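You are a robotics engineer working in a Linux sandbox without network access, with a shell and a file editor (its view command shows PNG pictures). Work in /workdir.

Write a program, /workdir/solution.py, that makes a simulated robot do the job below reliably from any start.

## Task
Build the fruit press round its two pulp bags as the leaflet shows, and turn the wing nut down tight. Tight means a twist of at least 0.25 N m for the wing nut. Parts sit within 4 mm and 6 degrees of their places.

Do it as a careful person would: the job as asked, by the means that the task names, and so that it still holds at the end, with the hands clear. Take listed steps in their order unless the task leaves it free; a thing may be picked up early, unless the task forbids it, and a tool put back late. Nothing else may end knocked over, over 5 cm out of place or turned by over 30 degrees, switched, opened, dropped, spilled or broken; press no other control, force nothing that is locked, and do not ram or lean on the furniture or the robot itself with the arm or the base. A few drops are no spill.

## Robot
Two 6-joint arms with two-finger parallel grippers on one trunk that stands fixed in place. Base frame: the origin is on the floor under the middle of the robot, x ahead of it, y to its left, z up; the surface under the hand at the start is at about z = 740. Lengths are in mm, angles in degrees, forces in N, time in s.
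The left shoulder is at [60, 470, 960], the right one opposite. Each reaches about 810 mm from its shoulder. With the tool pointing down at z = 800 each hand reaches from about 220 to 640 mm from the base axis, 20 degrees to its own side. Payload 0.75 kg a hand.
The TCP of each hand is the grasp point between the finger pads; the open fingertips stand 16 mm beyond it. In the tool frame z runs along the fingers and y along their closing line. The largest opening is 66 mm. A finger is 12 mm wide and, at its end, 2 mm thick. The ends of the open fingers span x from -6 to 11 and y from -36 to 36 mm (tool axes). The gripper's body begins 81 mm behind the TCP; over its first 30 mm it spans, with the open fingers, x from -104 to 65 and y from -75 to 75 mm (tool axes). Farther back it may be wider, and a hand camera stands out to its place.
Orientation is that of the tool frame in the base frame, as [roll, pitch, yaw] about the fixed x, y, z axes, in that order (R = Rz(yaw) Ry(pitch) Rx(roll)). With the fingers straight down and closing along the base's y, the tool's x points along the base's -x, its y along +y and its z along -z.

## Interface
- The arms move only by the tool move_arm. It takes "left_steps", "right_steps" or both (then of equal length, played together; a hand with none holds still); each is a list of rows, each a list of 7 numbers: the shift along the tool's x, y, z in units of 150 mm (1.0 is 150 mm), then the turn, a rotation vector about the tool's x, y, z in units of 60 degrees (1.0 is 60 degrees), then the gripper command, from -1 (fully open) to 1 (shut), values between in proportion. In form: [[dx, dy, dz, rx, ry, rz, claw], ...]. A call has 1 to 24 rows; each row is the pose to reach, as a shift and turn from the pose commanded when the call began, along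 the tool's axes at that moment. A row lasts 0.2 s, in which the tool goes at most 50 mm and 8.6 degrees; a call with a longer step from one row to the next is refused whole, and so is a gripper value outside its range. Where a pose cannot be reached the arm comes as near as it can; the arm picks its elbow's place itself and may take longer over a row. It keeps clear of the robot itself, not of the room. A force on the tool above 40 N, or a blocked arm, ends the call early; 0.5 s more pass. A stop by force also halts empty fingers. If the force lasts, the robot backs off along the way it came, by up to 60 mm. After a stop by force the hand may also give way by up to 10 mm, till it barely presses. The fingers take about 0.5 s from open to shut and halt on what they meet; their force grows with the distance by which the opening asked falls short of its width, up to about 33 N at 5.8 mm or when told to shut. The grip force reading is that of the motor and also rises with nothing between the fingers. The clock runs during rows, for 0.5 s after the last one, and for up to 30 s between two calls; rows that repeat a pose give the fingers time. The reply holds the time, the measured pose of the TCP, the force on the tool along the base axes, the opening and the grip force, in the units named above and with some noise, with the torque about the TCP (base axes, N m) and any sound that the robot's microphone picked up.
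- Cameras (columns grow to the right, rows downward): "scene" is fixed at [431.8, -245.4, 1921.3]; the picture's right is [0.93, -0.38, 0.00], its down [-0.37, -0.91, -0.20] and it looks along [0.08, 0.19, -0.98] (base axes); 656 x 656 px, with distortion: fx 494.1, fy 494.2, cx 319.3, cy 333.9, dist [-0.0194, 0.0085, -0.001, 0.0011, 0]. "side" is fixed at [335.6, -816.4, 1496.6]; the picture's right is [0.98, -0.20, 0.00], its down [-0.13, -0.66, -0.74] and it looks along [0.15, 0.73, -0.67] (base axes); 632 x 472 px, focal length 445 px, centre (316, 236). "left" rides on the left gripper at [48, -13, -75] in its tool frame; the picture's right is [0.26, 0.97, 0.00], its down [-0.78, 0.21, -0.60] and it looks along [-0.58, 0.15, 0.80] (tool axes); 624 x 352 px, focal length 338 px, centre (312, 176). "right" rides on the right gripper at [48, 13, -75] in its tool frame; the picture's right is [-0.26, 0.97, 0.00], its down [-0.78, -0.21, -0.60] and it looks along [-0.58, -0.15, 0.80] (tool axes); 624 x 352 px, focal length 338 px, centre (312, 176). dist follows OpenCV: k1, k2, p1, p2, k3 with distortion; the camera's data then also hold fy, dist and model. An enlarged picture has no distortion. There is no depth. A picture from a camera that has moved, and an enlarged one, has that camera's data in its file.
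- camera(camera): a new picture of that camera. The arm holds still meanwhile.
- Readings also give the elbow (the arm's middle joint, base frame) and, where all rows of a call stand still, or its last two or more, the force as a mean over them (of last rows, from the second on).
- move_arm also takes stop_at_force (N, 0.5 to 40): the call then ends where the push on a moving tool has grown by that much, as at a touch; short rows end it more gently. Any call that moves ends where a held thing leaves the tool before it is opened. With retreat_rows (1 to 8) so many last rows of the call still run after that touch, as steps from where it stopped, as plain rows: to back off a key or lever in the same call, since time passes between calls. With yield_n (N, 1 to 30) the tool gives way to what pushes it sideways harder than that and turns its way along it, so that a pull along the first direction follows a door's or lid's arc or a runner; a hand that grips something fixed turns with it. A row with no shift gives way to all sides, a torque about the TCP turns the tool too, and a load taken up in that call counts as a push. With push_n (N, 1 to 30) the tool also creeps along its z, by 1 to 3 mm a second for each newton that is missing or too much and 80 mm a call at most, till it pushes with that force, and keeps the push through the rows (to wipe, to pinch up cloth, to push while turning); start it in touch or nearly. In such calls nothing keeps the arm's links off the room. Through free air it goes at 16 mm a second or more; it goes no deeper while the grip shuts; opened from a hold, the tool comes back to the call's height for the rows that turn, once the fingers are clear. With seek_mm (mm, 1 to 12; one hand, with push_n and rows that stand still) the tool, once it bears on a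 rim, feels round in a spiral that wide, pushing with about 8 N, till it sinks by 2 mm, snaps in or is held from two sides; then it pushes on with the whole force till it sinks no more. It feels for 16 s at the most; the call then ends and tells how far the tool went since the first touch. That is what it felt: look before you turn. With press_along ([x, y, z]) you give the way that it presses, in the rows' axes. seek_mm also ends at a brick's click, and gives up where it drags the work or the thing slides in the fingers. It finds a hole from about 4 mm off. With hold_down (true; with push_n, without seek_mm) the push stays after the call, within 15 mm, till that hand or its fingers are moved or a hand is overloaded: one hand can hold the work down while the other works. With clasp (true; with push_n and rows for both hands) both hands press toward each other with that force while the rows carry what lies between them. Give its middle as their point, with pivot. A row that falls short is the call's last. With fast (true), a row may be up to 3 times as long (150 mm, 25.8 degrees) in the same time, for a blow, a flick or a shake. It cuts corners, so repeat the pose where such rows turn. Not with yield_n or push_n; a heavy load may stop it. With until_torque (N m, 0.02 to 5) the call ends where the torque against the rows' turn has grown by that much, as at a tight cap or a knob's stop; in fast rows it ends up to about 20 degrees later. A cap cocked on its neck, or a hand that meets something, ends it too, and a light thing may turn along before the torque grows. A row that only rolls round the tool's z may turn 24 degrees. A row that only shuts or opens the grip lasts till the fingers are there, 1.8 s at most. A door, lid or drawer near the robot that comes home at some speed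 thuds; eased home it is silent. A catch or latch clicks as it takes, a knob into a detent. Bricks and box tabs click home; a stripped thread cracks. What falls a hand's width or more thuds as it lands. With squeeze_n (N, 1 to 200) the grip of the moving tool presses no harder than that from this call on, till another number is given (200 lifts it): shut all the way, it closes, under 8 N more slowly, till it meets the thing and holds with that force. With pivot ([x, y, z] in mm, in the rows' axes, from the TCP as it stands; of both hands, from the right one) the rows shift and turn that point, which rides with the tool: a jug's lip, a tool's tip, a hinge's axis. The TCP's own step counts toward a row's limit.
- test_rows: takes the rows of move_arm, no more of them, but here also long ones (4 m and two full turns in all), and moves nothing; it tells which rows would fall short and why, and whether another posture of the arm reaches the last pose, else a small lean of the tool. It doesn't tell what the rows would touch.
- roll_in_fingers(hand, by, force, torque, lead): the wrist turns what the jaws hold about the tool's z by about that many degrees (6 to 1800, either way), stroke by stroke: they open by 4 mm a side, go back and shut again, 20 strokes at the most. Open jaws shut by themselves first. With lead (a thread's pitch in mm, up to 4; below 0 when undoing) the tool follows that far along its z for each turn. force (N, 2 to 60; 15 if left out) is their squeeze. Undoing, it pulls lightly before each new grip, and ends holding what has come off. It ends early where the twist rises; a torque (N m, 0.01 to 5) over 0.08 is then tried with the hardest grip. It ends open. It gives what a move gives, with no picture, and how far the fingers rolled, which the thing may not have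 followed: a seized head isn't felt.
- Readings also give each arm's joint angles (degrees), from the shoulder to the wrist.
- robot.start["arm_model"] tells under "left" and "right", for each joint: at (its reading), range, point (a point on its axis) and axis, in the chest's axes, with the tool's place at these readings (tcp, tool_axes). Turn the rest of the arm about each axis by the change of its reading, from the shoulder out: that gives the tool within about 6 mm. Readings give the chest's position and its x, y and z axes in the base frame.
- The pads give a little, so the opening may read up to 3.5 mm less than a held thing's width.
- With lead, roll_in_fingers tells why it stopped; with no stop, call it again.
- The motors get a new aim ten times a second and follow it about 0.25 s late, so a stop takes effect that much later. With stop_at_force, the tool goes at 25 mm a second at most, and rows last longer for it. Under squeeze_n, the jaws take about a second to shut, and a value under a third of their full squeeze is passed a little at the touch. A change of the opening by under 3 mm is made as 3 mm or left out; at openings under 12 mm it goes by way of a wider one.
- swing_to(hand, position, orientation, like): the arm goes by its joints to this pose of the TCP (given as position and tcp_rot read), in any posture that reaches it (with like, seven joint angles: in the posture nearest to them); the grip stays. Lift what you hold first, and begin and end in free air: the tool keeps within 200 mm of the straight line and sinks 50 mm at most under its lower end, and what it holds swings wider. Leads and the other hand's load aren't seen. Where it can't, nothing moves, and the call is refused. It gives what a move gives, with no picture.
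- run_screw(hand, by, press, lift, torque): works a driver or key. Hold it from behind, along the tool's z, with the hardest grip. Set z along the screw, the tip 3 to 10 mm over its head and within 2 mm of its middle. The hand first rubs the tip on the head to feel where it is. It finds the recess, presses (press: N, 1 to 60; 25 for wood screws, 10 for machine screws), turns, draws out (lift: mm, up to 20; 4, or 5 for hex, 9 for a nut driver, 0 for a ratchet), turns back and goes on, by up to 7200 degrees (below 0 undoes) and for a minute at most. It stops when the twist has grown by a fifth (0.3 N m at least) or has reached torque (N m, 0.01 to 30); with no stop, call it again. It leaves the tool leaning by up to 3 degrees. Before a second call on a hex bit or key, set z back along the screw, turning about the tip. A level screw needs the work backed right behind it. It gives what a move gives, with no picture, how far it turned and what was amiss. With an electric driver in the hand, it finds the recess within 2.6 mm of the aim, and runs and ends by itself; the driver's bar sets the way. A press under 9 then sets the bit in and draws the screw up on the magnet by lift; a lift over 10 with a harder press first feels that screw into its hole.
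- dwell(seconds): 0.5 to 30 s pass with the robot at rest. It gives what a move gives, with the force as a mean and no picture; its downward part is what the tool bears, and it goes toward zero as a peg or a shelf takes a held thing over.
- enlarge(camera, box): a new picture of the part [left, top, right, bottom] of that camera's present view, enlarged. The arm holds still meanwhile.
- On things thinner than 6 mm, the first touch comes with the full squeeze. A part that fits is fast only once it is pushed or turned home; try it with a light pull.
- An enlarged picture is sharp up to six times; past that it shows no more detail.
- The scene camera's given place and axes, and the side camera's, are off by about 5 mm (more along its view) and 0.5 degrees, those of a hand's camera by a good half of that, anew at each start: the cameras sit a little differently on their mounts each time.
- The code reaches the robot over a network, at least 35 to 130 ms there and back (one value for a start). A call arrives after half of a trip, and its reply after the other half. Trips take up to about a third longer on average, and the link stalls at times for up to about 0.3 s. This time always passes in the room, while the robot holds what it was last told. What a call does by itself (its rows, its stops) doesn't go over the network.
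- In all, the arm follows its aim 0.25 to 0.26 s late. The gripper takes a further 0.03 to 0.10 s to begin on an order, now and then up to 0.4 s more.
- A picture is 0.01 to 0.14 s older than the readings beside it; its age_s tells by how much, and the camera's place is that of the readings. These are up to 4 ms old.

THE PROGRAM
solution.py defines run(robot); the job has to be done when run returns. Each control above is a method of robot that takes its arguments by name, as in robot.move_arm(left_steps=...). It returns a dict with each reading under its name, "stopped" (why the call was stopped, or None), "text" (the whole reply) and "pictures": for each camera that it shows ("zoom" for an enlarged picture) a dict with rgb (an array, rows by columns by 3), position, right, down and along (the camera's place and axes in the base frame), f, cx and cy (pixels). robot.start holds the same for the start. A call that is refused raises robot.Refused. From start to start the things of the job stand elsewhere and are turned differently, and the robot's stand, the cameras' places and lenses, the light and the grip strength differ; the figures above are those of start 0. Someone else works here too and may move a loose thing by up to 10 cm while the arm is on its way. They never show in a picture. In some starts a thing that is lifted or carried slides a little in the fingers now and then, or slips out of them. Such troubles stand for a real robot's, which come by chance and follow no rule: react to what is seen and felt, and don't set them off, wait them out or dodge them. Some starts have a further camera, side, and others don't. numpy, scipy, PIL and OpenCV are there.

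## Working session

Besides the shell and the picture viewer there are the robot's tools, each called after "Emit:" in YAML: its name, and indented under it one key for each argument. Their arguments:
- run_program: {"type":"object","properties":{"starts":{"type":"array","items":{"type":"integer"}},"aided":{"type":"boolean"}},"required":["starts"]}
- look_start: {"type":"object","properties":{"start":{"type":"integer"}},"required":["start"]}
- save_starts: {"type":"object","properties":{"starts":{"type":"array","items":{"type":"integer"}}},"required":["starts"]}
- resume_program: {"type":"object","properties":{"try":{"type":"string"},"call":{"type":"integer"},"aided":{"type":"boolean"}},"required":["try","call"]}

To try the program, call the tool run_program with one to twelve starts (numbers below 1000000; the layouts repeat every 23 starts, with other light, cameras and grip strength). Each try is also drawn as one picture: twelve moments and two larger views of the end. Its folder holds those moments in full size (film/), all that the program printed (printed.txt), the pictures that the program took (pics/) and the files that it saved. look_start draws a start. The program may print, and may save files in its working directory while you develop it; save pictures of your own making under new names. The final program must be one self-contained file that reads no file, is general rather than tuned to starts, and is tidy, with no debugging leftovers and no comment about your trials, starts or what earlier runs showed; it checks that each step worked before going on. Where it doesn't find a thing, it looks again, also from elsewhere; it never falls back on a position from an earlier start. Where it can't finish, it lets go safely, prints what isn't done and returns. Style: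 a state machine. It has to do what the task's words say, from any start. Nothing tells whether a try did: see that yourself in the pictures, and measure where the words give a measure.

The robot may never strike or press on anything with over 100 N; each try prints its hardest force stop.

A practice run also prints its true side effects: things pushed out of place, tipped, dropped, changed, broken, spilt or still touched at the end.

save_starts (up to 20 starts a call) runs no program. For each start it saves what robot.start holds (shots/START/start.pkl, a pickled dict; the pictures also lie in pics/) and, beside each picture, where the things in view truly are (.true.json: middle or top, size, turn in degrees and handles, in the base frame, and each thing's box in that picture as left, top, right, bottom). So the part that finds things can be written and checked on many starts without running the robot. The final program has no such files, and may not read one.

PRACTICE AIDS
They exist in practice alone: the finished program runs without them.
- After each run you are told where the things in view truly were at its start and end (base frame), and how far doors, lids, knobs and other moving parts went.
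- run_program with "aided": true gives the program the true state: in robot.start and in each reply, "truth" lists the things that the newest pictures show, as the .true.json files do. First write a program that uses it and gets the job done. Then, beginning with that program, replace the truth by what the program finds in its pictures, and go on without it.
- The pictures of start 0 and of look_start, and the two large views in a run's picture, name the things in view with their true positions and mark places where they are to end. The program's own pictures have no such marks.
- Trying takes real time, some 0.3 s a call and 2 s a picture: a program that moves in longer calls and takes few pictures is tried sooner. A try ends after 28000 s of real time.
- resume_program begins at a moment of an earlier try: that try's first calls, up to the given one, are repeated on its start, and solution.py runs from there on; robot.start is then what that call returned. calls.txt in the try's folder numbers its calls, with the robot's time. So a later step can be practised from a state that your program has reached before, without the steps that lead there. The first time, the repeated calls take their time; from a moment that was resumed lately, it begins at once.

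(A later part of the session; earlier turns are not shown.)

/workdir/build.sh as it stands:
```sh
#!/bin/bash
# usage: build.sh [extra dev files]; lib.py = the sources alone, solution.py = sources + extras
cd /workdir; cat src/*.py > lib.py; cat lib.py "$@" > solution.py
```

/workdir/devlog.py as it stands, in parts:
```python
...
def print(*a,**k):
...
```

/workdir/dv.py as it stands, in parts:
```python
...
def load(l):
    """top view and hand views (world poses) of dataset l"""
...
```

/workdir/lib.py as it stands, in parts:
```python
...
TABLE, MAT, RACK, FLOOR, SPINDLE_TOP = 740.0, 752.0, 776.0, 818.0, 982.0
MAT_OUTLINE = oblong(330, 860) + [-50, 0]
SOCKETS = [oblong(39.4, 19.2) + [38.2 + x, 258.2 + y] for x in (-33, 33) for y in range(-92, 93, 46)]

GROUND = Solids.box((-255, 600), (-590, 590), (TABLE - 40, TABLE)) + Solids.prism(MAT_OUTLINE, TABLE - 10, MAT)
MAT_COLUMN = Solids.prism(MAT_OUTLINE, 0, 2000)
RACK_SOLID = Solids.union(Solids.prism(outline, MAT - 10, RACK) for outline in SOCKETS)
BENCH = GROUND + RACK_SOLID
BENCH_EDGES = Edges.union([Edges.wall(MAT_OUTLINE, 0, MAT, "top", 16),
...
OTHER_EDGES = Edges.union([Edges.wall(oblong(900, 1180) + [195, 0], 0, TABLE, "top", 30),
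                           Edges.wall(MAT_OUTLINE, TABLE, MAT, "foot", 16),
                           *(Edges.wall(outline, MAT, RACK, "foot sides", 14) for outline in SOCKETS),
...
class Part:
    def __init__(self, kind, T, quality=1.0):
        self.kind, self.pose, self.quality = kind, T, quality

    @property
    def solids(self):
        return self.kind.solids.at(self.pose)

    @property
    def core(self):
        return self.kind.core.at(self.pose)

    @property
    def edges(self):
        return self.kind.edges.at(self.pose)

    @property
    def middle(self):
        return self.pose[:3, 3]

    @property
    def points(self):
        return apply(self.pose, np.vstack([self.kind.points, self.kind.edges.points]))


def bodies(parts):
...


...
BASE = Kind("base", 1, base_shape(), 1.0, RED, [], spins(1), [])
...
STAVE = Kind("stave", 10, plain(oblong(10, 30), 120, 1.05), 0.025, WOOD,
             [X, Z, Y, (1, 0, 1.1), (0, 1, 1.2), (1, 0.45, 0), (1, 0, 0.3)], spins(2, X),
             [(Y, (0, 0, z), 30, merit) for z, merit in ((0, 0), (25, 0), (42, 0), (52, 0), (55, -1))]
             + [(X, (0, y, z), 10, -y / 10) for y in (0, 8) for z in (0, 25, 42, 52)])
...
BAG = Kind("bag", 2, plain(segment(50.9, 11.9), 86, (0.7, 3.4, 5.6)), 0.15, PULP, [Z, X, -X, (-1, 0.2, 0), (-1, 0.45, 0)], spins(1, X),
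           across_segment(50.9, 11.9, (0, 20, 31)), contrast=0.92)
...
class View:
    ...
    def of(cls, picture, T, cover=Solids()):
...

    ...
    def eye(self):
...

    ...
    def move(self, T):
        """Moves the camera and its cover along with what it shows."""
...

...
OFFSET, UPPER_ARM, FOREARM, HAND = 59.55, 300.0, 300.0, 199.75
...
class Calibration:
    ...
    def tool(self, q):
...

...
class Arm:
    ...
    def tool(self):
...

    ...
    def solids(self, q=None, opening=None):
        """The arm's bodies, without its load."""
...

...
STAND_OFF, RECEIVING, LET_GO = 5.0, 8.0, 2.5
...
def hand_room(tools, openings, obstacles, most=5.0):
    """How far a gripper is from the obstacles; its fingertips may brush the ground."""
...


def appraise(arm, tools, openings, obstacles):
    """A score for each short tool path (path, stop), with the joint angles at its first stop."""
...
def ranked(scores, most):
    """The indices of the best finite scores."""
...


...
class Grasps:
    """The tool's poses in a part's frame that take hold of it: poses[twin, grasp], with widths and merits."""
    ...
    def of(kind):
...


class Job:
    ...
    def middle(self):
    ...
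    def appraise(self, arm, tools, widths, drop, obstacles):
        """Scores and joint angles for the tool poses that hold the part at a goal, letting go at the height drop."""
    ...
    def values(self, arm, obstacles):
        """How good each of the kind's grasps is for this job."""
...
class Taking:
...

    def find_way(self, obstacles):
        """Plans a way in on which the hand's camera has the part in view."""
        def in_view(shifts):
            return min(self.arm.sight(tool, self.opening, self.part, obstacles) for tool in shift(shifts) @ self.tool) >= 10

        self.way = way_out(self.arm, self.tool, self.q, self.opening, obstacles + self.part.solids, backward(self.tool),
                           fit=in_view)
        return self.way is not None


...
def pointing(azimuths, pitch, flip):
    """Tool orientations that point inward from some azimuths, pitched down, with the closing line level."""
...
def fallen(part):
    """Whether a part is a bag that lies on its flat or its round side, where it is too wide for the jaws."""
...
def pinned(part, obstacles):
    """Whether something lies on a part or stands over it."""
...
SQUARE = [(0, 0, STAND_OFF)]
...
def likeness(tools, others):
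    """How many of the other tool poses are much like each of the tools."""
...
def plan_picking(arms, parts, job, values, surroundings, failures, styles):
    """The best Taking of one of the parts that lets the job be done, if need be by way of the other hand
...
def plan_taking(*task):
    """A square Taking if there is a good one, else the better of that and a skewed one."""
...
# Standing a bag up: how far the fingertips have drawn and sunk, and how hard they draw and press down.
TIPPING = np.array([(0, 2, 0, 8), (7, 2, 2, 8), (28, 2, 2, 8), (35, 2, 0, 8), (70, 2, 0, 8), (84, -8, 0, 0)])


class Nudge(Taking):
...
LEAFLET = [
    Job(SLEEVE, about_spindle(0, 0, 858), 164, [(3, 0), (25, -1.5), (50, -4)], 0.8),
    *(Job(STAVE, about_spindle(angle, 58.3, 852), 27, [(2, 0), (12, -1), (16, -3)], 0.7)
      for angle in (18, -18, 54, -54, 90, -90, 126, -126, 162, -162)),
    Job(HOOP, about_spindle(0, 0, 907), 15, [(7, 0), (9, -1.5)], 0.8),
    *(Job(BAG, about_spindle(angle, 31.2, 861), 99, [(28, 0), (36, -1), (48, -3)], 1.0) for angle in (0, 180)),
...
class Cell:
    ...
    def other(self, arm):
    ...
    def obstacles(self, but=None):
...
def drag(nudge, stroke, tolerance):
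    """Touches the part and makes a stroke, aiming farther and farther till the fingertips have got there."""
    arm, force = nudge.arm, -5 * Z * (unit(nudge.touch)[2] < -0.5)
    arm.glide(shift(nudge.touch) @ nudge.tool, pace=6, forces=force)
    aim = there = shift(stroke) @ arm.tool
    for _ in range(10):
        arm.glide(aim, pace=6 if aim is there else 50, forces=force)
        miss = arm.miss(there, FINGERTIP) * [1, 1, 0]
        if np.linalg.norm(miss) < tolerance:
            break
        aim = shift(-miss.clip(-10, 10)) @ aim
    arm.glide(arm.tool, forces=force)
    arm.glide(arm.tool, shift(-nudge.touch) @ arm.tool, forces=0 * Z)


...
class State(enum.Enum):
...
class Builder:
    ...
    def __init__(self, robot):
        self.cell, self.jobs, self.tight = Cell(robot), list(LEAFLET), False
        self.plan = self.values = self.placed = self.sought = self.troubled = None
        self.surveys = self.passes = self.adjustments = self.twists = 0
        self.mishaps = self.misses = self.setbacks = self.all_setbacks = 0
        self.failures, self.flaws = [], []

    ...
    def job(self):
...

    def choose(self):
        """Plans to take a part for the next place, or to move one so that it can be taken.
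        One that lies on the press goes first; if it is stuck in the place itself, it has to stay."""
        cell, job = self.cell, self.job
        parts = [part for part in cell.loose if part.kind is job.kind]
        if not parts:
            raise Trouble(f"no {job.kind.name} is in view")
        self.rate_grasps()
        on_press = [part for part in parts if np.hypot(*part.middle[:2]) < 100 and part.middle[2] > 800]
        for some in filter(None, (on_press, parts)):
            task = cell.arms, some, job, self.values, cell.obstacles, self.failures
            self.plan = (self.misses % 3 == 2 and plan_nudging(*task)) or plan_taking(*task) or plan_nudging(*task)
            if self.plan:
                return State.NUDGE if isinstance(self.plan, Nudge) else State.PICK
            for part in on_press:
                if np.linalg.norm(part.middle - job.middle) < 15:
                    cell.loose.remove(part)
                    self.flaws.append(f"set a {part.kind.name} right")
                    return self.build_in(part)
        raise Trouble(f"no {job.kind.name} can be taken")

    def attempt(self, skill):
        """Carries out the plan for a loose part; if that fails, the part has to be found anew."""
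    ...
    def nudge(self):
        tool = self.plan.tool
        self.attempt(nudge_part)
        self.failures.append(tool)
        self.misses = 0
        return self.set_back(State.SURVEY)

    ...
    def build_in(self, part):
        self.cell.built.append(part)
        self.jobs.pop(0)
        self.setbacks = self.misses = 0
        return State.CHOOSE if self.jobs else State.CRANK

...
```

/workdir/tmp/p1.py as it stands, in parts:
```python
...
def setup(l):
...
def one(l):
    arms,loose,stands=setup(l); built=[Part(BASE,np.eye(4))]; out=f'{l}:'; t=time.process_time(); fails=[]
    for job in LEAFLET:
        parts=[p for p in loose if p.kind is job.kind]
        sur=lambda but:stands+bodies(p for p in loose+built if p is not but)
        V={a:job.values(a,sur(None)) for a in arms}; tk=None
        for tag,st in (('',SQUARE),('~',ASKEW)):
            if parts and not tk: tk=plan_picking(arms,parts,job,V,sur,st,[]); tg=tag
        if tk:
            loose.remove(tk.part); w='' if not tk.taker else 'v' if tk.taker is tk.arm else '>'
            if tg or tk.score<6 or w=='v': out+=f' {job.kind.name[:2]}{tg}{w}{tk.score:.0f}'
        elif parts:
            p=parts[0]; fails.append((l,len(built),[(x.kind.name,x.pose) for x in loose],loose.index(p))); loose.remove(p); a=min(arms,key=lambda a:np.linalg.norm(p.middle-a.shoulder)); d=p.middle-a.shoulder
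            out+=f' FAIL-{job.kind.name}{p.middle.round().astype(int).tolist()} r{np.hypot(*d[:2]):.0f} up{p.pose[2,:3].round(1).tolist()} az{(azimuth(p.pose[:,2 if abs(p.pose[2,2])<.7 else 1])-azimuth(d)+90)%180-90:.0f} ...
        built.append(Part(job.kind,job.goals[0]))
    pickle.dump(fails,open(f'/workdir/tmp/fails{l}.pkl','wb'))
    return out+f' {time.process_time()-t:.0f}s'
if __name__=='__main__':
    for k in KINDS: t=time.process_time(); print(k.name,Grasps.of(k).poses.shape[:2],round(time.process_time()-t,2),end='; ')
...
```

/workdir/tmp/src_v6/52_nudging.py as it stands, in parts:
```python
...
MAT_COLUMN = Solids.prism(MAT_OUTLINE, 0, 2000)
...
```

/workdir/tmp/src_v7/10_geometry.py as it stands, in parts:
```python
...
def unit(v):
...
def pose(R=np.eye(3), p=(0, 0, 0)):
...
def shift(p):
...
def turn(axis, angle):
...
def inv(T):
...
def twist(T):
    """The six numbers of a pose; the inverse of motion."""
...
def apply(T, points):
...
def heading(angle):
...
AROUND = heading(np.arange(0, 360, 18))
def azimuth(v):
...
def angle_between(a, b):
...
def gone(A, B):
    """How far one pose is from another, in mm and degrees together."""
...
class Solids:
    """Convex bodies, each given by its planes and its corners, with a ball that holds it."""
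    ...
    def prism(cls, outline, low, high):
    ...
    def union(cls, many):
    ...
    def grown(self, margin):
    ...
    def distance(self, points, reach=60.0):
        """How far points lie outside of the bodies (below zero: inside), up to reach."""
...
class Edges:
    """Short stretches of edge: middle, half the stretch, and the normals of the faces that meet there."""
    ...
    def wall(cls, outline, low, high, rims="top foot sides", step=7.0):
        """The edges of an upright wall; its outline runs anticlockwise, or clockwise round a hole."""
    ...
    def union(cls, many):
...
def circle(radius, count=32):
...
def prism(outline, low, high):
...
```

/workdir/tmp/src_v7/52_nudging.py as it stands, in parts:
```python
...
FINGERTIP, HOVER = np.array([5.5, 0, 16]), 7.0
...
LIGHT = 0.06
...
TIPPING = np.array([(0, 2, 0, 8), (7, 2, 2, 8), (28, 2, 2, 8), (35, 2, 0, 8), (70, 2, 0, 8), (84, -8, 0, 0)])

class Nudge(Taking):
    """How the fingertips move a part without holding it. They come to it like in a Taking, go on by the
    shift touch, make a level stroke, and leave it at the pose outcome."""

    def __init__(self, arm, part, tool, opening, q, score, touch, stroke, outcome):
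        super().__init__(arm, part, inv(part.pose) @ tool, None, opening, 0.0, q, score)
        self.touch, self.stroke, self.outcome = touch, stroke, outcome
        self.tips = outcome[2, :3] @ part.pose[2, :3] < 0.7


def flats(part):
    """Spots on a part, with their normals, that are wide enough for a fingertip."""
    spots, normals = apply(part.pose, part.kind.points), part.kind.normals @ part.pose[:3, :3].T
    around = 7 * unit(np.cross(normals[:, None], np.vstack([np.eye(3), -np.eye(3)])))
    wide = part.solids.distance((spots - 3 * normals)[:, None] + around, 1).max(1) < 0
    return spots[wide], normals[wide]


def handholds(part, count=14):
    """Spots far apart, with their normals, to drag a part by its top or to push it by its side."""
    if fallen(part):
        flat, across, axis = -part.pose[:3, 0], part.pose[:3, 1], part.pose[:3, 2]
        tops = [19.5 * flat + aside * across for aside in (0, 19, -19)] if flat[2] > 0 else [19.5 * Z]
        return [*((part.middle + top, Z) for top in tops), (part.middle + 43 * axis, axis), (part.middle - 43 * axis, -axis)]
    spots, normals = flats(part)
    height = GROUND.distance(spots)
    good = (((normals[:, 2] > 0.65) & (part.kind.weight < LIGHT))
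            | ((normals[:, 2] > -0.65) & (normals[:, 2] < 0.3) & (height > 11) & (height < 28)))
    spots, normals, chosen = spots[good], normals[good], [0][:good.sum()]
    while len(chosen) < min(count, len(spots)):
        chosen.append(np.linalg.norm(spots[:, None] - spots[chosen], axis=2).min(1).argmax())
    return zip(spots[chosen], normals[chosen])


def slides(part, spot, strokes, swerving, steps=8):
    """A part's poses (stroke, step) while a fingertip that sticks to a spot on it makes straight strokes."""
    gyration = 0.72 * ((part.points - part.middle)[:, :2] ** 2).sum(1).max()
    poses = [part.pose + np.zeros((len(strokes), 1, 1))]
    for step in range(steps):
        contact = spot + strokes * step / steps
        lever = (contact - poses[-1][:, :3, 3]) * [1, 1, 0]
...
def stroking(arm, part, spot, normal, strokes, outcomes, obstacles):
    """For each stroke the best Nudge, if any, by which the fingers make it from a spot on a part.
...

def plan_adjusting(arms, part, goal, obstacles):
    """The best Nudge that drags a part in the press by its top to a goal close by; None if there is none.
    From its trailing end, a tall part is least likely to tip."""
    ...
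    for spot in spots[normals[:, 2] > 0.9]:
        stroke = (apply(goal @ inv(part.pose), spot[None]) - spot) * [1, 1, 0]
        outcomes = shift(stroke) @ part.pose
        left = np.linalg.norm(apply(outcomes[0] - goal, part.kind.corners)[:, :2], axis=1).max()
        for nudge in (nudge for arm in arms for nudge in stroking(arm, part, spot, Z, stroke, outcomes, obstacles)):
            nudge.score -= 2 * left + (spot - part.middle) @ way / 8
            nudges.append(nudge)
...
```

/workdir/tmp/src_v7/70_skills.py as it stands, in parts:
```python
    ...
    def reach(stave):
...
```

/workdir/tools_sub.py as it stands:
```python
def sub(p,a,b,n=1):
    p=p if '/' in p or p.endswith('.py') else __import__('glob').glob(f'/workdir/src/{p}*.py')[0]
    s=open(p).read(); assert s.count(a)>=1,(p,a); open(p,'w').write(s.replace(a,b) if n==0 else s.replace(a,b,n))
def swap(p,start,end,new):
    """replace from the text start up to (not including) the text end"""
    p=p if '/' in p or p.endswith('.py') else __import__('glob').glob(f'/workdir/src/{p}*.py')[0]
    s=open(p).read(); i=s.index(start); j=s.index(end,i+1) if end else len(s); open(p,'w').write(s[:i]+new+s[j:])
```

View /workdir/tmp/a.png

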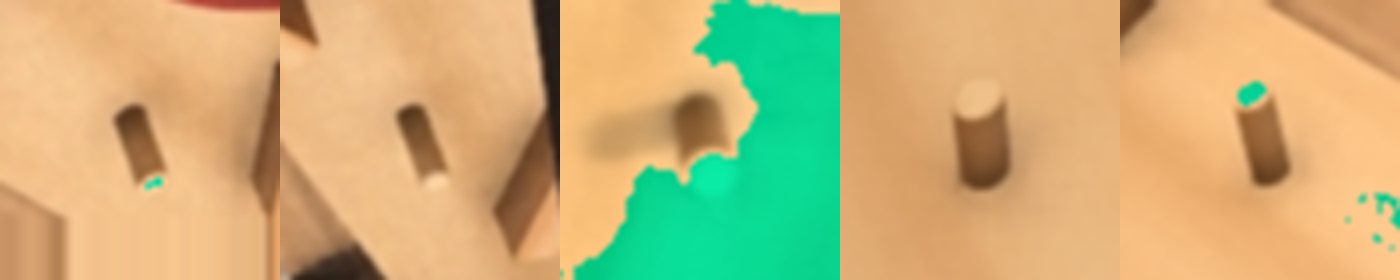

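```bash
cd /workdir; cp src/52_nudging.py tmp/52_old.py; cat > tmp/ed.py <<'E'
from tools_sub import *
sub('20','''for y in range(-92, 93, 46)]
''','''for y in range(-92, 93, 46)]
PEG = circle(5.6, 12) + [-165.3, -155.3]
''')
sub('20','''RACK_SOLID = Solids.union(Solids.prism(outline, MAT - 10, RACK) for outline in SOCKETS)
''','''RACK_SOLID = Solids.union(Solids.prism(outline, MAT - 10, RACK) for outline in SOCKETS) + Solids.prism(PEG, MAT - 10, MAT + 30)
''')
sub('20','''Edges.wall(MAT_OUTLINE, TABLE, MAT, "foot", 16),''','''Edges.wall(MAT_OUTLINE, TABLE, MAT, "foot", 16), Edges.wall(PEG, MAT, MAT + 30),''')
swap('52','class Nudge(Taking)','def plan_adjusting','''class Nudge(Taking):
    """How the fingertips move a part without holding it. They come to it like in a Taking, go on by the
    shift touch, make a level stroke, and bring it from the pose start to the pose outcome.
    final: it can be taken there."""

    def __init__(self, arm, part, tool, opening, q, score, touch, stroke, outcome):
        super().__init__(arm, part, inv(part.pose) @ tool, None, opening, 0.0, q, score)
        self.touch, self.stroke, self.start, self.outcome, self.final = touch, stroke, part.pose, outcome, False
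        self.tips = outcome[2, :3] @ part.pose[2, :3] < 0.7


class Contact:
    """The best tool poses in which an arm's fingertips can hover over a spot on a part."""

    def __init__(self, arm, part, spot, normal, opening, obstacles):
        self.arm, self.part, self.opening, self.obstacles = arm, part, opening, obstacles
        self.touch = -(HOVER + 5 * (normal[2] < 0.5) + opening / 5) * normal
        azimuths = [azimuth(-normal)] if opening else azimuth(part.middle - arm.shoulder) + np.arange(-100, 101, 20)
        aims = (turn(Z, azimuths)[:, None, None] @ turn(Y, np.arange(114, 181, 11))[:, None]
                @ turn(Z, [0, 180] + [90, -90] * (not opening))).reshape(-1, 4, 4)
        tools = shift(spot - self.touch) @ aims @ shift(-FINGERTIP)
        scores = appraise(arm, tools[:, None], opening, obstacles + part.solids)[0]
        self.tools = tools[ranked(scores + np.abs(aims[:, 2, 0]) - 2 * aims[:, :3, 2] @ normal, 36)[::1 if opening else 2]]

    def nudges(self, stroke, outcome):
        """The best Nudge, if any, that makes a stroke from here."""
        paths = shift(self.touch + np.outer((0, 0.3, 0.65, 1), stroke)) @ self.tools[:, None]
        scores, q = appraise(self.arm, paths, self.opening, self.obstacles)
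        return [Nudge(self.arm, self.part, self.tools[i], self.opening, q[i], scores[i], self.touch, stroke, outcome)
                for i in ranked(scores - 0.07 * np.arange(len(paths)), 1)]


def flats(part):
    """Spots on a part, with their normals, that are wide enough for a fingertip."""
    spots, normals = apply(part.pose, part.kind.points), part.kind.normals @ part.pose[:3, :3].T
    around = 7 * unit(np.cross(normals[:, None], np.vstack([np.eye(3), -np.eye(3)])))
    wide = part.solids.distance((spots - 3 * normals)[:, None] + around * (np.abs(around[..., 2:]) < 5.5), 1).max(1) < 0
    return spots[wide], normals[wide]


def handholds(part):
    """Spots far apart to push a part by its side, or to drag a light one by its top, each with its normal
    and the fingers' opening. A fallen bag is pushed by an end; spread fingers keep it from swerving."""
    if fallen(part):
        across, axis = unit(part.pose[:3, 1] * [1, 1, 0]), part.pose[:3, 2]
        return [(part.middle + 43 * end + aside * across, end, opening) for end in (axis, -axis)
                for aside, opening in ((0, 36.0), (0, 0.0), (25, 0.0), (-25, 0.0))]
    spots, normals = flats(part)
    tops, sides, holds = (normals[:, 2] > 0.65) & (part.kind.weight < LIGHT), np.abs(normals[:, 2]) < 0.4, []
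    spots[sides, 2] = np.minimum(part.points[:, 2].min() + 20, part.middle[2])
    sides &= (np.abs(part.solids.distance(spots, 3)) < 1.5) & (GROUND.distance(spots) > 3)
    for some, count in ((np.nonzero(tops)[0], 5), (np.nonzero(sides)[0], 12)):
        chosen = list(some[:1])
        while len(chosen) < min(count, len(some)):
            marks = spots + 15 * normals
            chosen.append(some[np.linalg.norm(marks[some, None] - marks[chosen], axis=2).min(1).argmax()])
        holds += [(spots[i], normals[i], 0.0) for i in chosen]
    return holds


def unhindered(part, poses, obstacles):
    """Whether a part can go through the poses (last stack axis) without running into the obstacles."""
    sunk = np.minimum(obstacles.distance(apply(part.pose, part.kind.dots), 0), 0)
    return (obstacles.distance(apply(poses, part.kind.dots), 0) - sunk).min((-1, -2)) > -1.5


def slidings(part, spot, normal, opening, obstacles, steps=8):
    """The strokes from a spot that slide a part along the bench, and not off it, each with its outcome.
    A part swerves when one fingertip pushes it by its side."""
    on_top = normal[2] > 0.5
    ways = AROUND if on_top else heading(azimuth(-normal) + np.array([0, 17, -17, 33, -33][:3 if opening else 5]))
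    strokes = np.vstack([length * ways for length in (20, 40, 65, 95, 125)])
    gyration = 0.72 * ((part.points - part.middle)[:, :2] ** 2).sum(1).max()
    poses = [part.pose + np.zeros((len(strokes), 1, 1))]
    for step in range(steps):
        contact = spot + strokes * step / steps
        lever = (contact - poses[-1][:, :3, 3]) * [1, 1, 0]
        spin = (not on_top and not opening) * np.cross(lever, strokes / steps)[:, 2] / (gyration + (lever ** 2).sum(1))
        poses.append(shift(contact + strokes / steps) @ turn(Z, np.degrees(spin)) @ shift(-contact) @ poses[-1])
    x, y = poses[-1][:, :2, 3].T
    free = (x > np.clip(part.middle[0] - 21, -244, -200)) & (x < 260) & (np.abs(y) < 540)
    free &= unhindered(part, np.stack(poses[1:], 1), obstacles + GROUND)
    if not on_top:
        free &= angle_between(-poses[-1][:, :3, :3] @ (normal @ part.pose[:3, :3]), strokes) < 50
    return zip(strokes[free], poses[-1][free])


def tippings(part, obstacles):
    """The ways to stand a fallen bag on an end: the fingertips press on it near that end and draw it over.
    For each end: tool poses with their merits, the stroke and the outcome. It should stand clear of the mat's edge."""
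    askew, pitches, rolls = np.array(list(itertools.product((0, 18, -18, 36, -36), (58, 51, 44), (0, 180, 90, -90)))).T
    for way in np.outer((1, -1), part.pose[:3, 2])[:2 * fallen(part)]:
        ahead, up = unit(way * [1, 1, 0]), unit(Z - way[2] * way)
        hinge, spot = part.middle + 40 * way - 19.5 * up, part.middle + 22 * way + 19.5 * up
        poses = shift(hinge) @ turn(np.cross(Z, ahead), np.linspace(0, angle_between(way, -Z), 7)) @ shift(-hinge) @ part.pose
        outside = MAT_COLUMN.distance(apply(poses[-1], part.kind.corners))
        clear = max(outside.min(), -outside.max())
        if unhindered(part, shift(4 * Z) @ poses[1:], obstacles.grown(3)):
            tools = shift(spot) @ pointing(azimuth(ahead) + askew, pitches, rolls) @ shift(-FINGERTIP)
            merits = min(clear - 25, 0) / 4 - 8 * (clear < 2) - np.abs(pitches - 57) / 10 - np.abs(askew) / 12 - (rolls % 180 == 0)
            yield shift(TIPPING[[0, 4, 5], :2] @ [ahead, -Z]) @ tools[:, None], merits, TIPPING[-1, 0] * ahead, poses[-1]


def promise(shoulders, tools, openings, obstacles):
    """A score for tool poses that falls off smoothly where they are cramped or out of reach."""
    wrists = tools[..., None, :3, 3] - HAND * tools[..., None, :3, 2]
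    stretch = np.linalg.norm(wrists - shoulders, axis=-1).min(-1)
    return hand_room(tools, openings, obstacles) / 2 - np.maximum(stretch - 540, 0) / 7


def prospect(shoulders, part, obstacles):
    """How handily a part would lie, to be taken or stood up."""
    if fallen(part):
        return max(((promise(shoulders, paths[::4], 0.0, obstacles).min(1) + merits[::4]).max()
                    for paths, merits, *_ in tippings(part, obstacles)), default=-40)
    grasps = Grasps.of(part.kind)
    tools = part.pose @ grasps.poses
    twin, index = np.nonzero((tools[..., 2, 2] < -0.4) & (np.abs(tools[..., 2, 1]) < 0.6) & (tools[..., 2, 0] > -0.1))
    some = slice(0, None, len(index) // 100 + 1)
    scores = promise(shoulders, tools[twin, index][some], grasps.widths[index][some] + 2 * STAND_OFF, obstacles)
    return (np.sort(np.append(scores + grasps.merits[index][some], [-40] * 5))[-5:].mean()
            + obstacles.distance(part.points, 40).mean() / 6 - 10 * pinned(part, obstacles))


def staleness(part, touch, stroke, outcome, past):
    """What speaks against a nudge: that it leads to where the part lies or has lain,
    or that one of the past Nudges was like it and left the part here."""
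    def alike(A, B):
        return np.exp(-(twist(inv(A) @ B @ part.kind.twins) ** 2).sum(1).min() / 400)

    return 4 * alike(part.pose, outcome) + sum(
        6 * alike(old.start, outcome)
        + 4 * alike(old.start, part.pose) * (angle_between(old.touch, touch) < 30) * (1 + (angle_between(old.stroke, stroke) < 40))
        for old in past)


def nudging_options(arms, part, obstacles, past):
    """The ways to nudge a part, each as its worth and a function that gives the Nudges for it."""
    shoulders, prospects = np.array([arm.shoulder for arm in arms]), {}
    arms = [arm for arm, shoulder in zip(arms, shoulders) if np.linalg.norm(part.middle - shoulder) < 830]

    def tips(arm, paths, merits, stroke, outcome):
        scores, q = appraise(arm, paths, 0.0, obstacles)
        return [Nudge(arm, part, shift(9 * Z) @ shift(2 * Z) @ paths[i, 0], 0.0, q[i], scores[i] + merits[i] - merits.max(), -11 * Z, stroke, outcome)
                for i in ranked(scores + merits, 6)[::2]]

    for (paths, merits, *move), arm in itertools.product(tippings(part, obstacles), arms):
        yield 9 + merits.max() - staleness(part, -Z, *move, past), functools.partial(tips, arm, paths, merits, *move)
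    for hold in handholds(part):
        contacts = [contact for contact in (Contact(arm, part, *hold, obstacles) for arm in arms) if len(contact.tools)]
        for stroke, outcome in slidings(part, *hold, obstacles) if contacts else ():
            change = twist(shift(-part.middle) @ outcome @ inv(part.pose) @ shift(part.middle))
            key = tuple((change / 6).round())
            if key not in prospects:
                prospects[key] = (prospect(shoulders, Part(part.kind, outcome), obstacles)
                                  - np.linalg.norm(change * [1, 1, 1, 0, 0, 1.5]) / 50)
            doubt = 2 * (hold[1][2] > 0.5) + (not hold[2]) + staleness(part, -hold[1], stroke, outcome, past)
            yield from ((prospects[key] - doubt, functools.partial(contact.nudges, stroke, outcome)) for contact in contacts)


def plan_nudging(arms, parts, job, values, surroundings, failures, past):
    """The Nudge after which one of the parts is best to be taken, or else lies most handily; None if there is none."""
    options, possible = [option for part in parts for option in nudging_options(arms, part, surroundings(part), past)], []
    for worth, nudges in sorted(options, key=lambda option: -option[0])[:600]:
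        for nudge in nudges():
            nudge.score += worth - 7 * likeness(nudge.tool, failures)
            if sum(gone(nudge.outcome, other.outcome) < 10 for other in possible) < 3 and nudge.find_way(surroundings(nudge.part)):
                possible.append(nudge)
        if len(possible) > 24:
            break
    possible.sort(key=lambda nudge: -nudge.score)
    for nudge in possible[:12] if possible and not fallen(possible[0].part) else ():
        nudge.final = bool(plan_picking(arms, [Part(job.kind, nudge.outcome)], job, values, lambda _: surroundings(nudge.part), [], SQUARE))
        if nudge.final:
            return nudge
    return next(iter(possible), None)


''')
sub('52','''        outcomes = shift(stroke) @ part.pose
        left = np.linalg.norm(apply(outcomes[0] - goal, part.kind.corners)[:, :2], axis=1).max()
        for nudge in (nudge for arm in arms for nudge in stroking(arm, part, spot, Z, stroke, outcomes, obstacles)):
''','''        outcome = shift(stroke) @ part.pose
        left = np.linalg.norm(apply(outcome - goal, part.kind.corners)[:, :2], axis=1).max()
        for nudge in (nudge for arm in arms for nudge in Contact(arm, part, spot, Z, 0.0, obstacles).nudges(stroke, outcome)):
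''')
sub('52','stroke = (apply(goal @ inv(part.pose), spot[None]) - spot) * [1, 1, 0]','stroke = (apply(goal @ inv(part.pose), spot[None])[0] - spot) * [1, 1, 0]')
E
PYTHONPATH=. python tmp/ed.py; sed -n '/^def unit/,/^def gone/p' src/10_geometry.py; grep -n "^AROUND" src/*.py
```

```text
def unit(v):
    v = np.asarray(v, float)
    return v / (np.linalg.norm(v, axis=-1, keepdims=True) + 1e-12)


def rot(v):
    """Rotation matrices for rotation vectors."""
    v = np.radians(np.asarray(v, float))
    angle = np.linalg.norm(v, axis=-1)[..., None, None]
    K = np.zeros(v.shape + (3,))
    K[..., 2, 1], K[..., 0, 2], K[..., 1, 0] = v[..., 0], v[..., 1], v[..., 2]
    K = K - K.swapaxes(-1, -2)
    return np.eye(3) + np.sinc(angle / np.pi) * K + np.sinc(angle / (2 * np.pi)) ** 2 / 2 * (K @ K)


def pose(R=np.eye(3), p=(0, 0, 0)):
    R, p = np.asarray(R, float), np.asarray(p, float)
    T = np.zeros(np.broadcast_shapes(R.shape[:-2], p.shape[:-1]) + (4, 4))
    T[..., :3, :3], T[..., :3, 3], T[..., 3, 3] = R, p, 1
    return T


def shift(p):
    return pose(p=p)


def turn(axis, angle):
    return pose(rot(np.multiply.outer(angle, axis)))


def inv(T):
    R = T[..., :3, :3].swapaxes(-1, -2)
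    return pose(R, -(R @ T[..., :3, 3:])[..., 0])


def motion(d):
    """The pose for six numbers: a shift and a rotation vector."""
    d = np.asarray(d, float)
    return pose(rot(d[..., 3:]), d[..., :3])


def twist(T):
    """The six numbers of a pose; the inverse of motion."""
    v = Rotation.from_matrix(T[..., :3, :3].reshape(-1, 3, 3)).as_rotvec(degrees=True)
    return np.concatenate([T[..., :3, 3], v.reshape(T.shape[:-2] + (3,))], -1)


def apply(T, points):
    return points @ T[..., :3, :3].swapaxes(-1, -2) + T[..., None, :3, 3]


def heading(angle):
    angle = np.radians(angle)
    return np.stack([np.cos(angle), np.sin(angle), 0 * angle], -1)


AROUND = heading(np.arange(0, 360, 18))


def azimuth(v):
    return np.degrees(np.arctan2(v[..., 1], v[..., 0]))


def angle_between(a, b):
    return np.degrees(np.arccos(np.clip((unit(a) * unit(b)).sum(-1), -1, 1)))


def between(A, B, parts):
    """Poses on the straight way from A to B."""
    return A @ motion(np.multiply.outer(parts, twist(inv(A) @ B)))


def gone(A, B):
src/10_geometry.py:90:AROUND = heading(np.arange(0, 360, 18))
```

```bash
cd /workdir; cat > tmp/ed.py <<'E'
from tools_sub import *
sub('52','''            yield shift(TIPPING[[0, 4, 5], :2] @ [ahead, -Z]) @ tools[:, None], merits,''','''            stops = np.vstack([-TIPPING_TOUCH, TIPPING[[0, 4, 5], :2] @ [ahead, -Z]])
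            yield shift(stops) @ tools[:, None], merits,''')
sub('52','''Nudge(arm, part, shift(9 * Z) @ shift(2 * Z) @ paths[i, 0], 0.0, q[i], scores[i] + merits[i] - merits.max(), -11 * Z, stroke, outcome)''','''Nudge(arm, part, paths[i, 0], 0.0, q[i], scores[i] + merits[i] - merits.max(), TIPPING_TOUCH, stroke, outcome)''')
sub('52','''(84, -8, 0, 0)])
''','''(84, -8, 0, 0)])
TIPPING_TOUCH = -11 * Z
''')
sub('52','For each end: tool poses with','For each end: tool paths with')
sub('70','arm, force = nudge.arm, -5 * Z * (unit(nudge.touch)[2] < -0.5)','arm, force = nudge.arm, -Z * (5 if unit(nudge.touch)[2] < -0.5 else 1)')
swap('80','            task = cell.arms, some','            if self.plan:','''            self.plan = self.plan_for(some)
''')
sub('80','''    def choose(self):''','''    def plan_for(self, parts):
        """A Taking of one of the parts; a Nudge instead if there is none, or only a doubtful one."""
        task = self.cell.arms, parts, self.job, self.values, self.cell.obstacles, self.failures
        taking, stuck = plan_taking(*task), self.misses % 3 == 2
        doubtful = taking and taking.skew > 20 and self.job.kind.weight < LIGHT and len(self.nudges) < 4
        nudge = plan_nudging(*task, self.nudges) if not taking or stuck or doubtful else None
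        return nudge if nudge and (not taking or stuck or nudge.final) else taking

    def choose(self):''')
sub('80','self.failures, self.flaws = [], []','self.failures, self.nudges, self.flaws = [], [], []')
sub('80','''        tool = self.plan.tool
        self.attempt(nudge_part)
        self.failures.append(tool)
''','''        self.nudges.append(self.plan)
        self.attempt(nudge_part)
''')
sub('80','''        self.setbacks = self.misses = 0
        return State.CHOOSE if''','''        self.setbacks, self.misses, self.nudges = 0, 0, []
        return State.CHOOSE if''')
sub('50','''    def find_way(self, obstacles):''','''    @property
    def skew(self):
        return np.linalg.norm(twist(inv(self.grasp) @ self.approach)[3:])

    def find_way(self, obstacles):''')
E
PYTHONPATH=. python tmp/ed.py; ./build.sh; cat > tmp/t2.py <<'E'
"""nudge chains for all hard parts of the layouts, with noisy outcomes"""
import sys; sys.path.insert(0,'/workdir/tmp')
from p1 import *
def line(n):
    return f'\n   {"TIP" if n.tips else "top" if n.touch[2]<-3 else "two" if n.opening else "side"} {n.arm.hand[0]} tip{apply(n.tool,FINGERTIP[None])[0].round()} dir{n.tool[:3,2].round(1)} q3 {n.q[2]:.0f} stroke{n.stroke.round()} to {n.outcome[:3,3].round()} ax{n.outcome[:3,2].round(1)} sc {n.score:.1f}{"F" if n.final else ""}'
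def chain(arms,parts,job,sur,noise=0,rng=None,most=7):
    V={a:job.values(a,sur(None)) for a in arms}; past=[]; out=''
    for i in range(most):
        task=arms,parts,job,V,sur,[]
        tk=plan_taking(*task); t=time.process_time()
        doubt=tk and tk.skew>20 and job.kind.weight<LIGHT and len(past)<4
        n=plan_nudging(*task,past) if not tk or doubt else None
        if not(n and (not tk or n.final)):
            return tk,out+(f' -> take {tk.score:.0f} skew {tk.skew:.0f}' if tk else ' NONE'),i
        out+=line(n)+f' {time.process_time()-t:.0f}s'; past.append(n); p=n.part; p.pose=n.outcome
        if noise and not n.tips:
            T=shift(p.middle+noise*rng.normal(size=3)*[7,7,0])@turn(Z,noise*rng.normal()*9)@shift(-p.middle)@p.pose
            if unhindered(p,T[None],sur(p)+GROUND): p.pose=T
        low=apply(p.pose,p.kind.dots)
        if (MAT_COLUMN.distance(low)>0).all() or (MAT_COLUMN.distance(low)<0).all():
            up=max(p.kind.rests[:3],key=lambda r:(p.kind.twins[:,:3,:3]@r[2,:3]@p.pose[2,:3]).max())
            u=max(p.kind.twins[:,:3,:3]@up[2,:3],key=lambda u:u@p.pose[2,:3])
            if angle_between(u,p.pose[2,:3])<20: p.pose=shift(p.middle)@pose(Rotation.align_vectors([Z],[p.pose[:3,:3]@u])[0].as_matrix())@shift(-p.middle)@p.pose
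            p.pose=shift(-GROUND.distance(apply(p.pose,p.kind.dots)).min()*Z)@p.pose
    return None,out+' ENDLESS',most
def tidy(out): return out.replace('  ',' ').replace('. ',' ').replace('.]',']').replace('[ ','[').replace('  ',' ')
def go(l):
    arms,loose,stands=setup(l); built=[Part(BASE,np.eye(4))]; out=''; rng=np.random.default_rng(l)
    for job in LEAFLET:
        parts=[p for p in loose if p.kind is job.kind]; sur=lambda but:stands+bodies(p for p in loose+built if p is not but)
        if parts:
            head=' '.join(f'{p.middle.round()}ax{p.pose[:3,2].round(1)}' for p in parts[:3])
            tk,o,n=chain(arms,parts,job,sur,float(os.environ.get('NOISE',0)),rng)
            if n or not tk: out+=f'{l} {job.kind.name} {head}{o}\n'
            loose.remove(tk.part if tk else parts[0])
        built.append(Part(job.kind,job.goals[0]))
    return tidy(out)
if __name__=='__main__':
    from multiprocessing import Pool
    for o in Pool(2).imap(go,list(map(int,sys.argv[1:])) or range(23)): print(o,end='',flush=True)
E
sed -i '1a import os' tmp/t2.py; time timeout 570 ./py tmp/t2.py
```

```text
1 stave [110 144 757]ax[-0.3 -0.9 0 ] [111 296 757]ax[-0.1 -1 -0 ]
 side l tip[115 224 757] dir[0.5 -0.3 -0.8] q3 63 stroke[33 89 0] to [115 375 757] ax[0.4 -0.9 -0 ] sc 1.5F 1s -> take 12 skew 0
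1 stave [110 144 757]ax[-0.3 -0.9 0 ]
 top l tip[126 192 769] dir[0.5 -0.2 -0.8] q3 54 stroke[29 90 0] to [139 234 757] ax[-0.3 -0.9 0 ] sc -11.6 2s -> take -1 skew 27
1 bag [-30 -477 762]ax[0.7 -0.7 0.1]
 side r tip[-86 -458 757] dir[0.1 -0.5 -0.8] q3 100 stroke[69 -66 -0] to [38 -516 762] ax[1 -0.2 0.1] sc 3.0 1s
 TIP r tip[16 -511 790] dir[0.5 -0.3 -0.8] q3 99 stroke[-82 16 -0] to [-21 -504 780] ax[0 -0 1] sc 10.1 0s -> take 9 skew 0
2 stave [175 208 745]ax[-0.9 -0.5 -0 ]
 side l tip[144 160 745] dir[0.5 -0.2 -0.8] q3 53 stroke[7 95 0] to [197 268 745] ax[-1 0.2 -0 ] sc 0.4F 1s -> take 9 skew 0
4 bag [174 -315 763]ax[-1 -0.2 -0.1]
 two r tip[113 -325 760] dir[0.4 0.1 -0.9] q3 74 stroke[40 -6 -0] to [214 -321 763] ax[-1 -0.2 -0.1] sc 4.4 1s
 TIP r tip[192 -324 790] dir[0.5 0.2 -0.8] q3 62 stroke[-83 -13 0] to [155 -330 780] ax[-0 -0 -1] sc 10.7 1s -> take 8 skew 24
5 stave [-45 135 757]ax[0.8 -0.6 0 ]
 side l tip[-23 152 757] dir[0.2 -0.3 -0.9] q3 58 stroke[-89 -32 -0] to [-134 102 757] ax[0.9 -0.5 0 ] sc 8.9F 2s -> take 10 skew 0
7 stave [181 347 746]ax[-0.8 -0.6 -0 ] [119 279 756]ax[0.1 -1 -0.1]
 side l tip[179 312 745] dir[0.5 -0.3 -0.8] q3 62 stroke[-9 125 0] to [184 463 746] ax[-1 -0.1 -0 ] sc 8.2F 2s -> take 12 skew 0
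7 bag [174 -351 762]ax[-1 -0.3 -0.1]
 two r tip[114 -368 758] dir[0.4 0.1 -0.9] q3 69 stroke[40 -1 -0] to [214 -351 762] ax[-1 -0.3 -0.1] sc 3.2 1s
 TIP r tip[192 -357 790] dir[0.5 0.1 -0.8] q3 60 stroke[-81 -23 0] to [156 -368 780] ax[-0 -0 -1] sc 11.1 1s -> take 6 skew 24
8 stave [99 -133 758]ax[0.9 -0.3 0 ]
 top r tip[51 -117 770] dir[0.5 0.2 -0.8] q3 55 stroke[-119 -39 0] to [-20 -172 758] ax[0.9 -0.3 0 ] sc 1.6F 1s -> take 19 skew 0
9 bag [152 -135 762]ax[0.5 0.8 -0 ]
 side r tip[101 -168 763] dir[0.7 0.1 -0.7] q3 78 stroke[59 27 0] to [210 -106 762] ax[0.5 0.9 -0 ] sc -10.9 1s
 side r tip[161 -141 763] dir[0.5 0.5 -0.7] q3 53 stroke[-1 20 0] to [213 -93 763] ax[0.6 0.8 -0 ] sc -18.2 0s NONE
10 bag [31 -494 761]ax[0.1 1 -0.1]
 two r tip[36 -432 756] dir[-0 -0.5 -0.8] q3 75 stroke[-3 -40 -0] to [28 -534 761] ax[0.1 1 -0.1] sc 4.3 1s
 TIP r tip[30 -512 790] dir[-0 -0.5 -0.8] q3 78 stroke[7 84 0] to [33 -474 780] ax[0 0 -1] sc 12.7 0s -> take 8 skew 0
14 stave [135 348 745]ax[0 -1 -0]
 top l tip[134 399 757] dir[0.2 -0 -1 ] q3 61 stroke[0 65 0] to [135 413 745] ax[0 -1 -0] sc 1.4F 1s -> take 8 skew 0
15 stave [20 131 757]ax[-1 -0.1 0 ] [131 180 752]ax[-0.1 -1 -0 ]
 top l tip[-33 124 769] dir[-0.1 -0.2 -1 ] q3 61 stroke[-125 0 0] to [-105 131 757] ax[-1 -0.1 0 ] sc 7.0F 2s -> take 13 skew 0
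15 stave [131 180 752]ax[-0.1 -1 -0 ]
 side l tip[135 252 752] dir[0.4 -0.4 -0.8] q3 65 stroke[-7 -19 -0] to [127 161 752] ax[0 -1 -0] sc -11.5 2s
 top l tip[132 212 763] dir[0.4 -0.4 -0.8] q3 63 stroke[0 95 0] to [127 256 752] ax[0 -1 -0] sc -12.8 2s -> take -2 skew 35
16 bag [165 -271 761]ax[0.7 0.7 0.1]
 side r tip[109 -293 757] dir[0.4 0.3 -0.8] q3 81 stroke[67 68 0] to [231 -231 761] ax[1 0.2 0.1] sc -1.0 1s
 TIP r tip[210 -236 790] dir[0.6 0.1 -0.8] q3 48 stroke[-82 -19 -0] to [174 -244 780] ax[0 0 1] sc 10.5 0s -> take 0 skew 35
17 stave [-44 140 757]ax[0.4 -0.9 0 ] [121 226 754]ax[0 -1 -0]
 side l tip[-16 143 758] dir[0.1 -0.1 -1 ] q3 74 stroke[-117 -45 -0] to [-159 101 757] ax[0 -1 0] sc 8.5F 2s -> take 12 skew 0
17 stave [121 226 754]ax[0 -1 -0]
 top l tip[129 224 763] dir[0.5 -0 -0.8] q3 66 stroke[24 32 0] to [145 258 754] ax[0 -1 -0] sc -32.4 2s -> take 8 skew 24
18 stave [77 101 766]ax[1 -0.3 -0.1] [103 139 758]ax[-0.9 -0.4 0 ]
 top l tip[30 113 783] dir[0.3 -0.5 -0.8] q3 78 stroke[90 29 0] to [167 130 766] ax[1 -0.3 -0.1] sc -3.0F 2s -> take 9 skew 0
19 bag [168 -341 769]ax[-0.8 -0.6 0.1]
 two r tip[118 -378 773] dir[0.4 0.3 -0.8] q3 82 stroke[53 38 0] to [221 -303 769] ax[-0.8 -0.6 0.1] sc 3.7 1s
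 TIP r tip[203 -316 790] dir[0.4 0.3 -0.8] q3 50 stroke[-68 -49 0] to [172 -338 780] ax[-0 -0 -1] sc 12.8 1s -> take 4 skew 12
22 stave [31 130 757]ax[-1 -0.1 0 ] [126 366 753]ax[0 -1 0]
 top l tip[-21 125 769] dir[-0.1 -0.2 -1 ] q3 80 stroke[-125 0 0] to [-94 130 757] ax[-1 -0.1 0 ] sc 6.8F 2s -> take 12 skew 0
real	7m18.061s
user	14m0.285s
sys	0m9.639s
```

```bash
cd /workdir; cat > tmp/ed.py <<'E'
from tools_sub import *
swap('52','    tops, sides, holds = (normals','    for some, count in','''    tops, sides, holds = (normals[:, 2] > 0.65) & (part.kind.weight < LIGHT), np.abs(normals[:, 2] + 0.08) < 0.57, []
    inside = part.solids.distance((spots - 4 * normals)[:, None] + np.outer(np.arange(-30, 31), Z), 1) < 0
    lowest, height = inside.argmax(1) - 30, inside.sum(1)
    spots[:, 2] += sides * (lowest + np.minimum(height / 2, 15) - 4 * normals[:, 2])
    sides &= (lowest > -30) & (GROUND.distance(spots) > 3)
''')
swap('52','def plan_nudging(','def plan_adjusting','''def best_nudges(arms, parts, surroundings, failures, past, count):
    """Some possible Nudges with outcomes of all sorts, the best first."""
    options, found = [option for part in parts for option in nudging_options(arms, part, surroundings(part), past)], []
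    for worth, outcome, nudges in sorted(options, key=lambda option: -option[0]):
        if len(found) < count and sum(gone(outcome, other.outcome) < 25 for other in found) < 2:
            for nudge in nudges():
                nudge.score += worth - 7 * likeness(nudge.tool, failures)
                found += [nudge] * nudge.find_way(surroundings(nudge.part))
    return sorted(found, key=lambda nudge: -nudge.score)


def plan_nudging(arms, parts, job, values, surroundings, failures, past):
    """The best Nudge after which one of the parts can be taken, else the one that lets a good one follow;
    None if there is none."""
    def after(nudge):
        return arms, [Part(job.kind, nudge.outcome)], lambda _: surroundings(nudge.part)

    def outlook(nudge):
        return nudge.score / 2 + max((then.score for then in best_nudges(*after(nudge), [], [*past, nudge], 4)), default=-60)

    nudges = best_nudges(arms, parts, surroundings, failures, past, 30)
    for nudge in nudges[:12]:
        _, moved, others = after(nudge)
        nudge.final = (nudge.tips and nudge is nudges[0]) or bool(plan_picking(arms, moved, job, values, others, [], SQUARE))
        if nudge.final:
            return nudge
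    return max((nudge for nudge in nudges if not nudge.tips), key=outlook, default=None)


''')
sub('52','yield 9 + merits.max() - staleness(part, -Z, *move, past), functools','yield 9 + merits.max() - staleness(part, -Z, *move, past), move[1], functools')
sub('52','yield from ((prospects[key] - doubt, functools','yield from ((prospects[key] - doubt, outcome, functools')
sub('52','each as its worth and a function','each as its worth, its outcome, and a function')
E
PYTHONPATH=. python tmp/ed.py; ./build.sh; cat > tmp/t3.py <<'E'
"""cache the hard cases once; then run the chains on them only"""
import sys,os; sys.path.insert(0,'/workdir/tmp')
from t2 import *
def cases(l):
    f=f'/workdir/tmp/hard{l}.pkl'
    if not os.path.exists(f):
        arms,loose,stands=setup(l); built=[Part(BASE,np.eye(4))]; C=[]
        for j,job in enumerate(LEAFLET[:14]):
            parts=[p for p in loose if p.kind is job.kind]; sur=lambda but:stands+bodies(p for p in loose+built if p is not but)
            if parts and job.kind in (STAVE,BAG):
                V={a:job.values(a,sur(None)) for a in arms}; tk=plan_taking(arms,parts,job,V,sur,[])
                if not tk or (tk.skew>20 and job.kind is STAVE):
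                    C.append((j,[(p.kind.name,p.pose.copy()) for p in loose])); hard=[p for p in parts]
                    for p in parts: loose.remove(p)
                else: loose.remove(tk.part)
            elif parts: loose.remove(parts[0])
            built.append(Part(job.kind,job.goals[0]))
        pickle.dump(C,open(f,'wb'))
    return pickle.load(open(f,'rb'))
def go(l):
    out=''; rng=np.random.default_rng(l+int(os.environ.get('SEED',0)))
    for j,L in cases(l):
        if LEAFLET[j].kind.name not in os.environ.get('KIND','stave bag'): continue
        arms,_,stands=setup(l); loose=[Part(K[n],T) for n,T in L]; built=[Part(BASE,np.eye(4))]+[Part(x.kind,x.goals[0]) for x in LEAFLET[:j]]
        sur=lambda but:stands+bodies(p for p in loose+built if p is not but); kind=LEAFLET[j].kind
        while LEAFLET[j].kind is kind and (parts:=[p for p in loose if p.kind is kind]):
            head=' '.join(f'{p.middle.round()}ax{p.pose[:3,2].round(1)}' for p in parts[:3])
            tk,o,n=chain(arms,parts,LEAFLET[j],sur,float(os.environ.get('NOISE',0)),rng)
            if n or not tk: out+=f'{l} {kind.name} {head}{o}\n'
            loose.remove(tk.part if tk else parts[0]); built.append(Part(kind,LEAFLET[j].goals[0])); j+=1
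    return tidy(out)
if __name__=='__main__':
    from multiprocessing import Pool
    for o in Pool(2).imap(go,list(map(int,sys.argv[1:])) or range(23)): print(o,end='',flush=True)
E
time timeout 570 ./py tmp/t3.py 1 9 15 17 18 16
```

```text
1 stave [110 144 757]ax[-0.3 -0.9 0 ] [111 296 757]ax[-0.1 -1 -0 ]
 side l tip[115 224 757] dir[0.5 -0.1 -0.8] q3 64 stroke[33 89 0] to [115 375 757] ax[0.4 -0.9 -0 ] sc 3.3F 2s -> take 12 skew 0
1 stave [110 144 757]ax[-0.3 -0.9 0 ]
 top l tip[126 192 769] dir[0.5 -0.1 -0.8] q3 52 stroke[39 119 0] to [148 263 757] ax[-0.3 -0.9 0 ] sc -11.8 16s -> take -2 skew 35
1 bag [-30 -477 762]ax[0.7 -0.7 0.1]
 TIP r tip[-47 -461 791] dir[0.4 -0.4 -0.8] q3 107 stroke[-61 58 -0] to [-71 -437 779] ax[0 -0 1] sc -10.6F 1s -> take 8 skew 0
9 bag [152 -135 762]ax[0.5 0.8 -0 ]
 TIP r tip[140 -153 793] dir[0.3 0.5 -0.8] q3 58 stroke[-45 -71 0] to [120 -185 783] ax[0 0 1] sc -13.3F 1s -> take 13 skew 0
15 stave [20 131 757]ax[-1 -0.1 0 ] [131 180 752]ax[-0.1 -1 -0 ]
 top l tip[18 132 769] dir[0.2 -0.1 -1 ] q3 60 stroke[-125 0 0] to [-105 131 757] ax[-1 -0.1 0 ] sc 7.0F 3s -> take 13 skew 0
15 stave [131 180 752]ax[-0.1 -1 -0 ]
 top l tip[138 230 763] dir[0.4 -0.4 -0.8] q3 64 stroke[0 125 0] to [131 305 752] ax[-0.1 -1 -0 ] sc -14.3 30s -> take -3 skew 35
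17 stave [-44 140 757]ax[0.4 -0.9 0 ] [121 226 754]ax[0 -1 -0]
 side l tip[-16 143 759] dir[0.1 -0.1 -1 ] q3 74 stroke[-117 -45 -0] to [-159 101 757] ax[0 -1 0] sc 8.5F 2s -> take 12 skew 0
17 stave [121 226 754]ax[0 -1 -0]
 top l tip[129 277 763] dir[0.4 -0 -0.9] q3 64 stroke[29 90 0] to [151 316 754] ax[0 -1 -0] sc -33.5F 2s -> take 9 skew 0
18 stave [77 101 766]ax[1 -0.3 -0.1] [103 139 758]ax[-0.9 -0.4 0 ]
 side l tip[7 116 773] dir[0.3 -0.5 -0.8] q3 82 stroke[95 1 0] to [166 86 766] ax[0.8 -0.5 -0.1] sc -1.0F 2s -> take 13 skew 0
16 bag [165 -271 761]ax[0.7 0.7 0.1]
 TIP r tip[149 -288 790] dir[0.4 0.4 -0.8] q3 63 stroke[-59 -60 -0] to [125 -312 778] ax[0 0 1] sc -10.5F 1s -> take 13 skew 0
real	3m32.346s
user	6m28.781s
sys	0m4.347s
```

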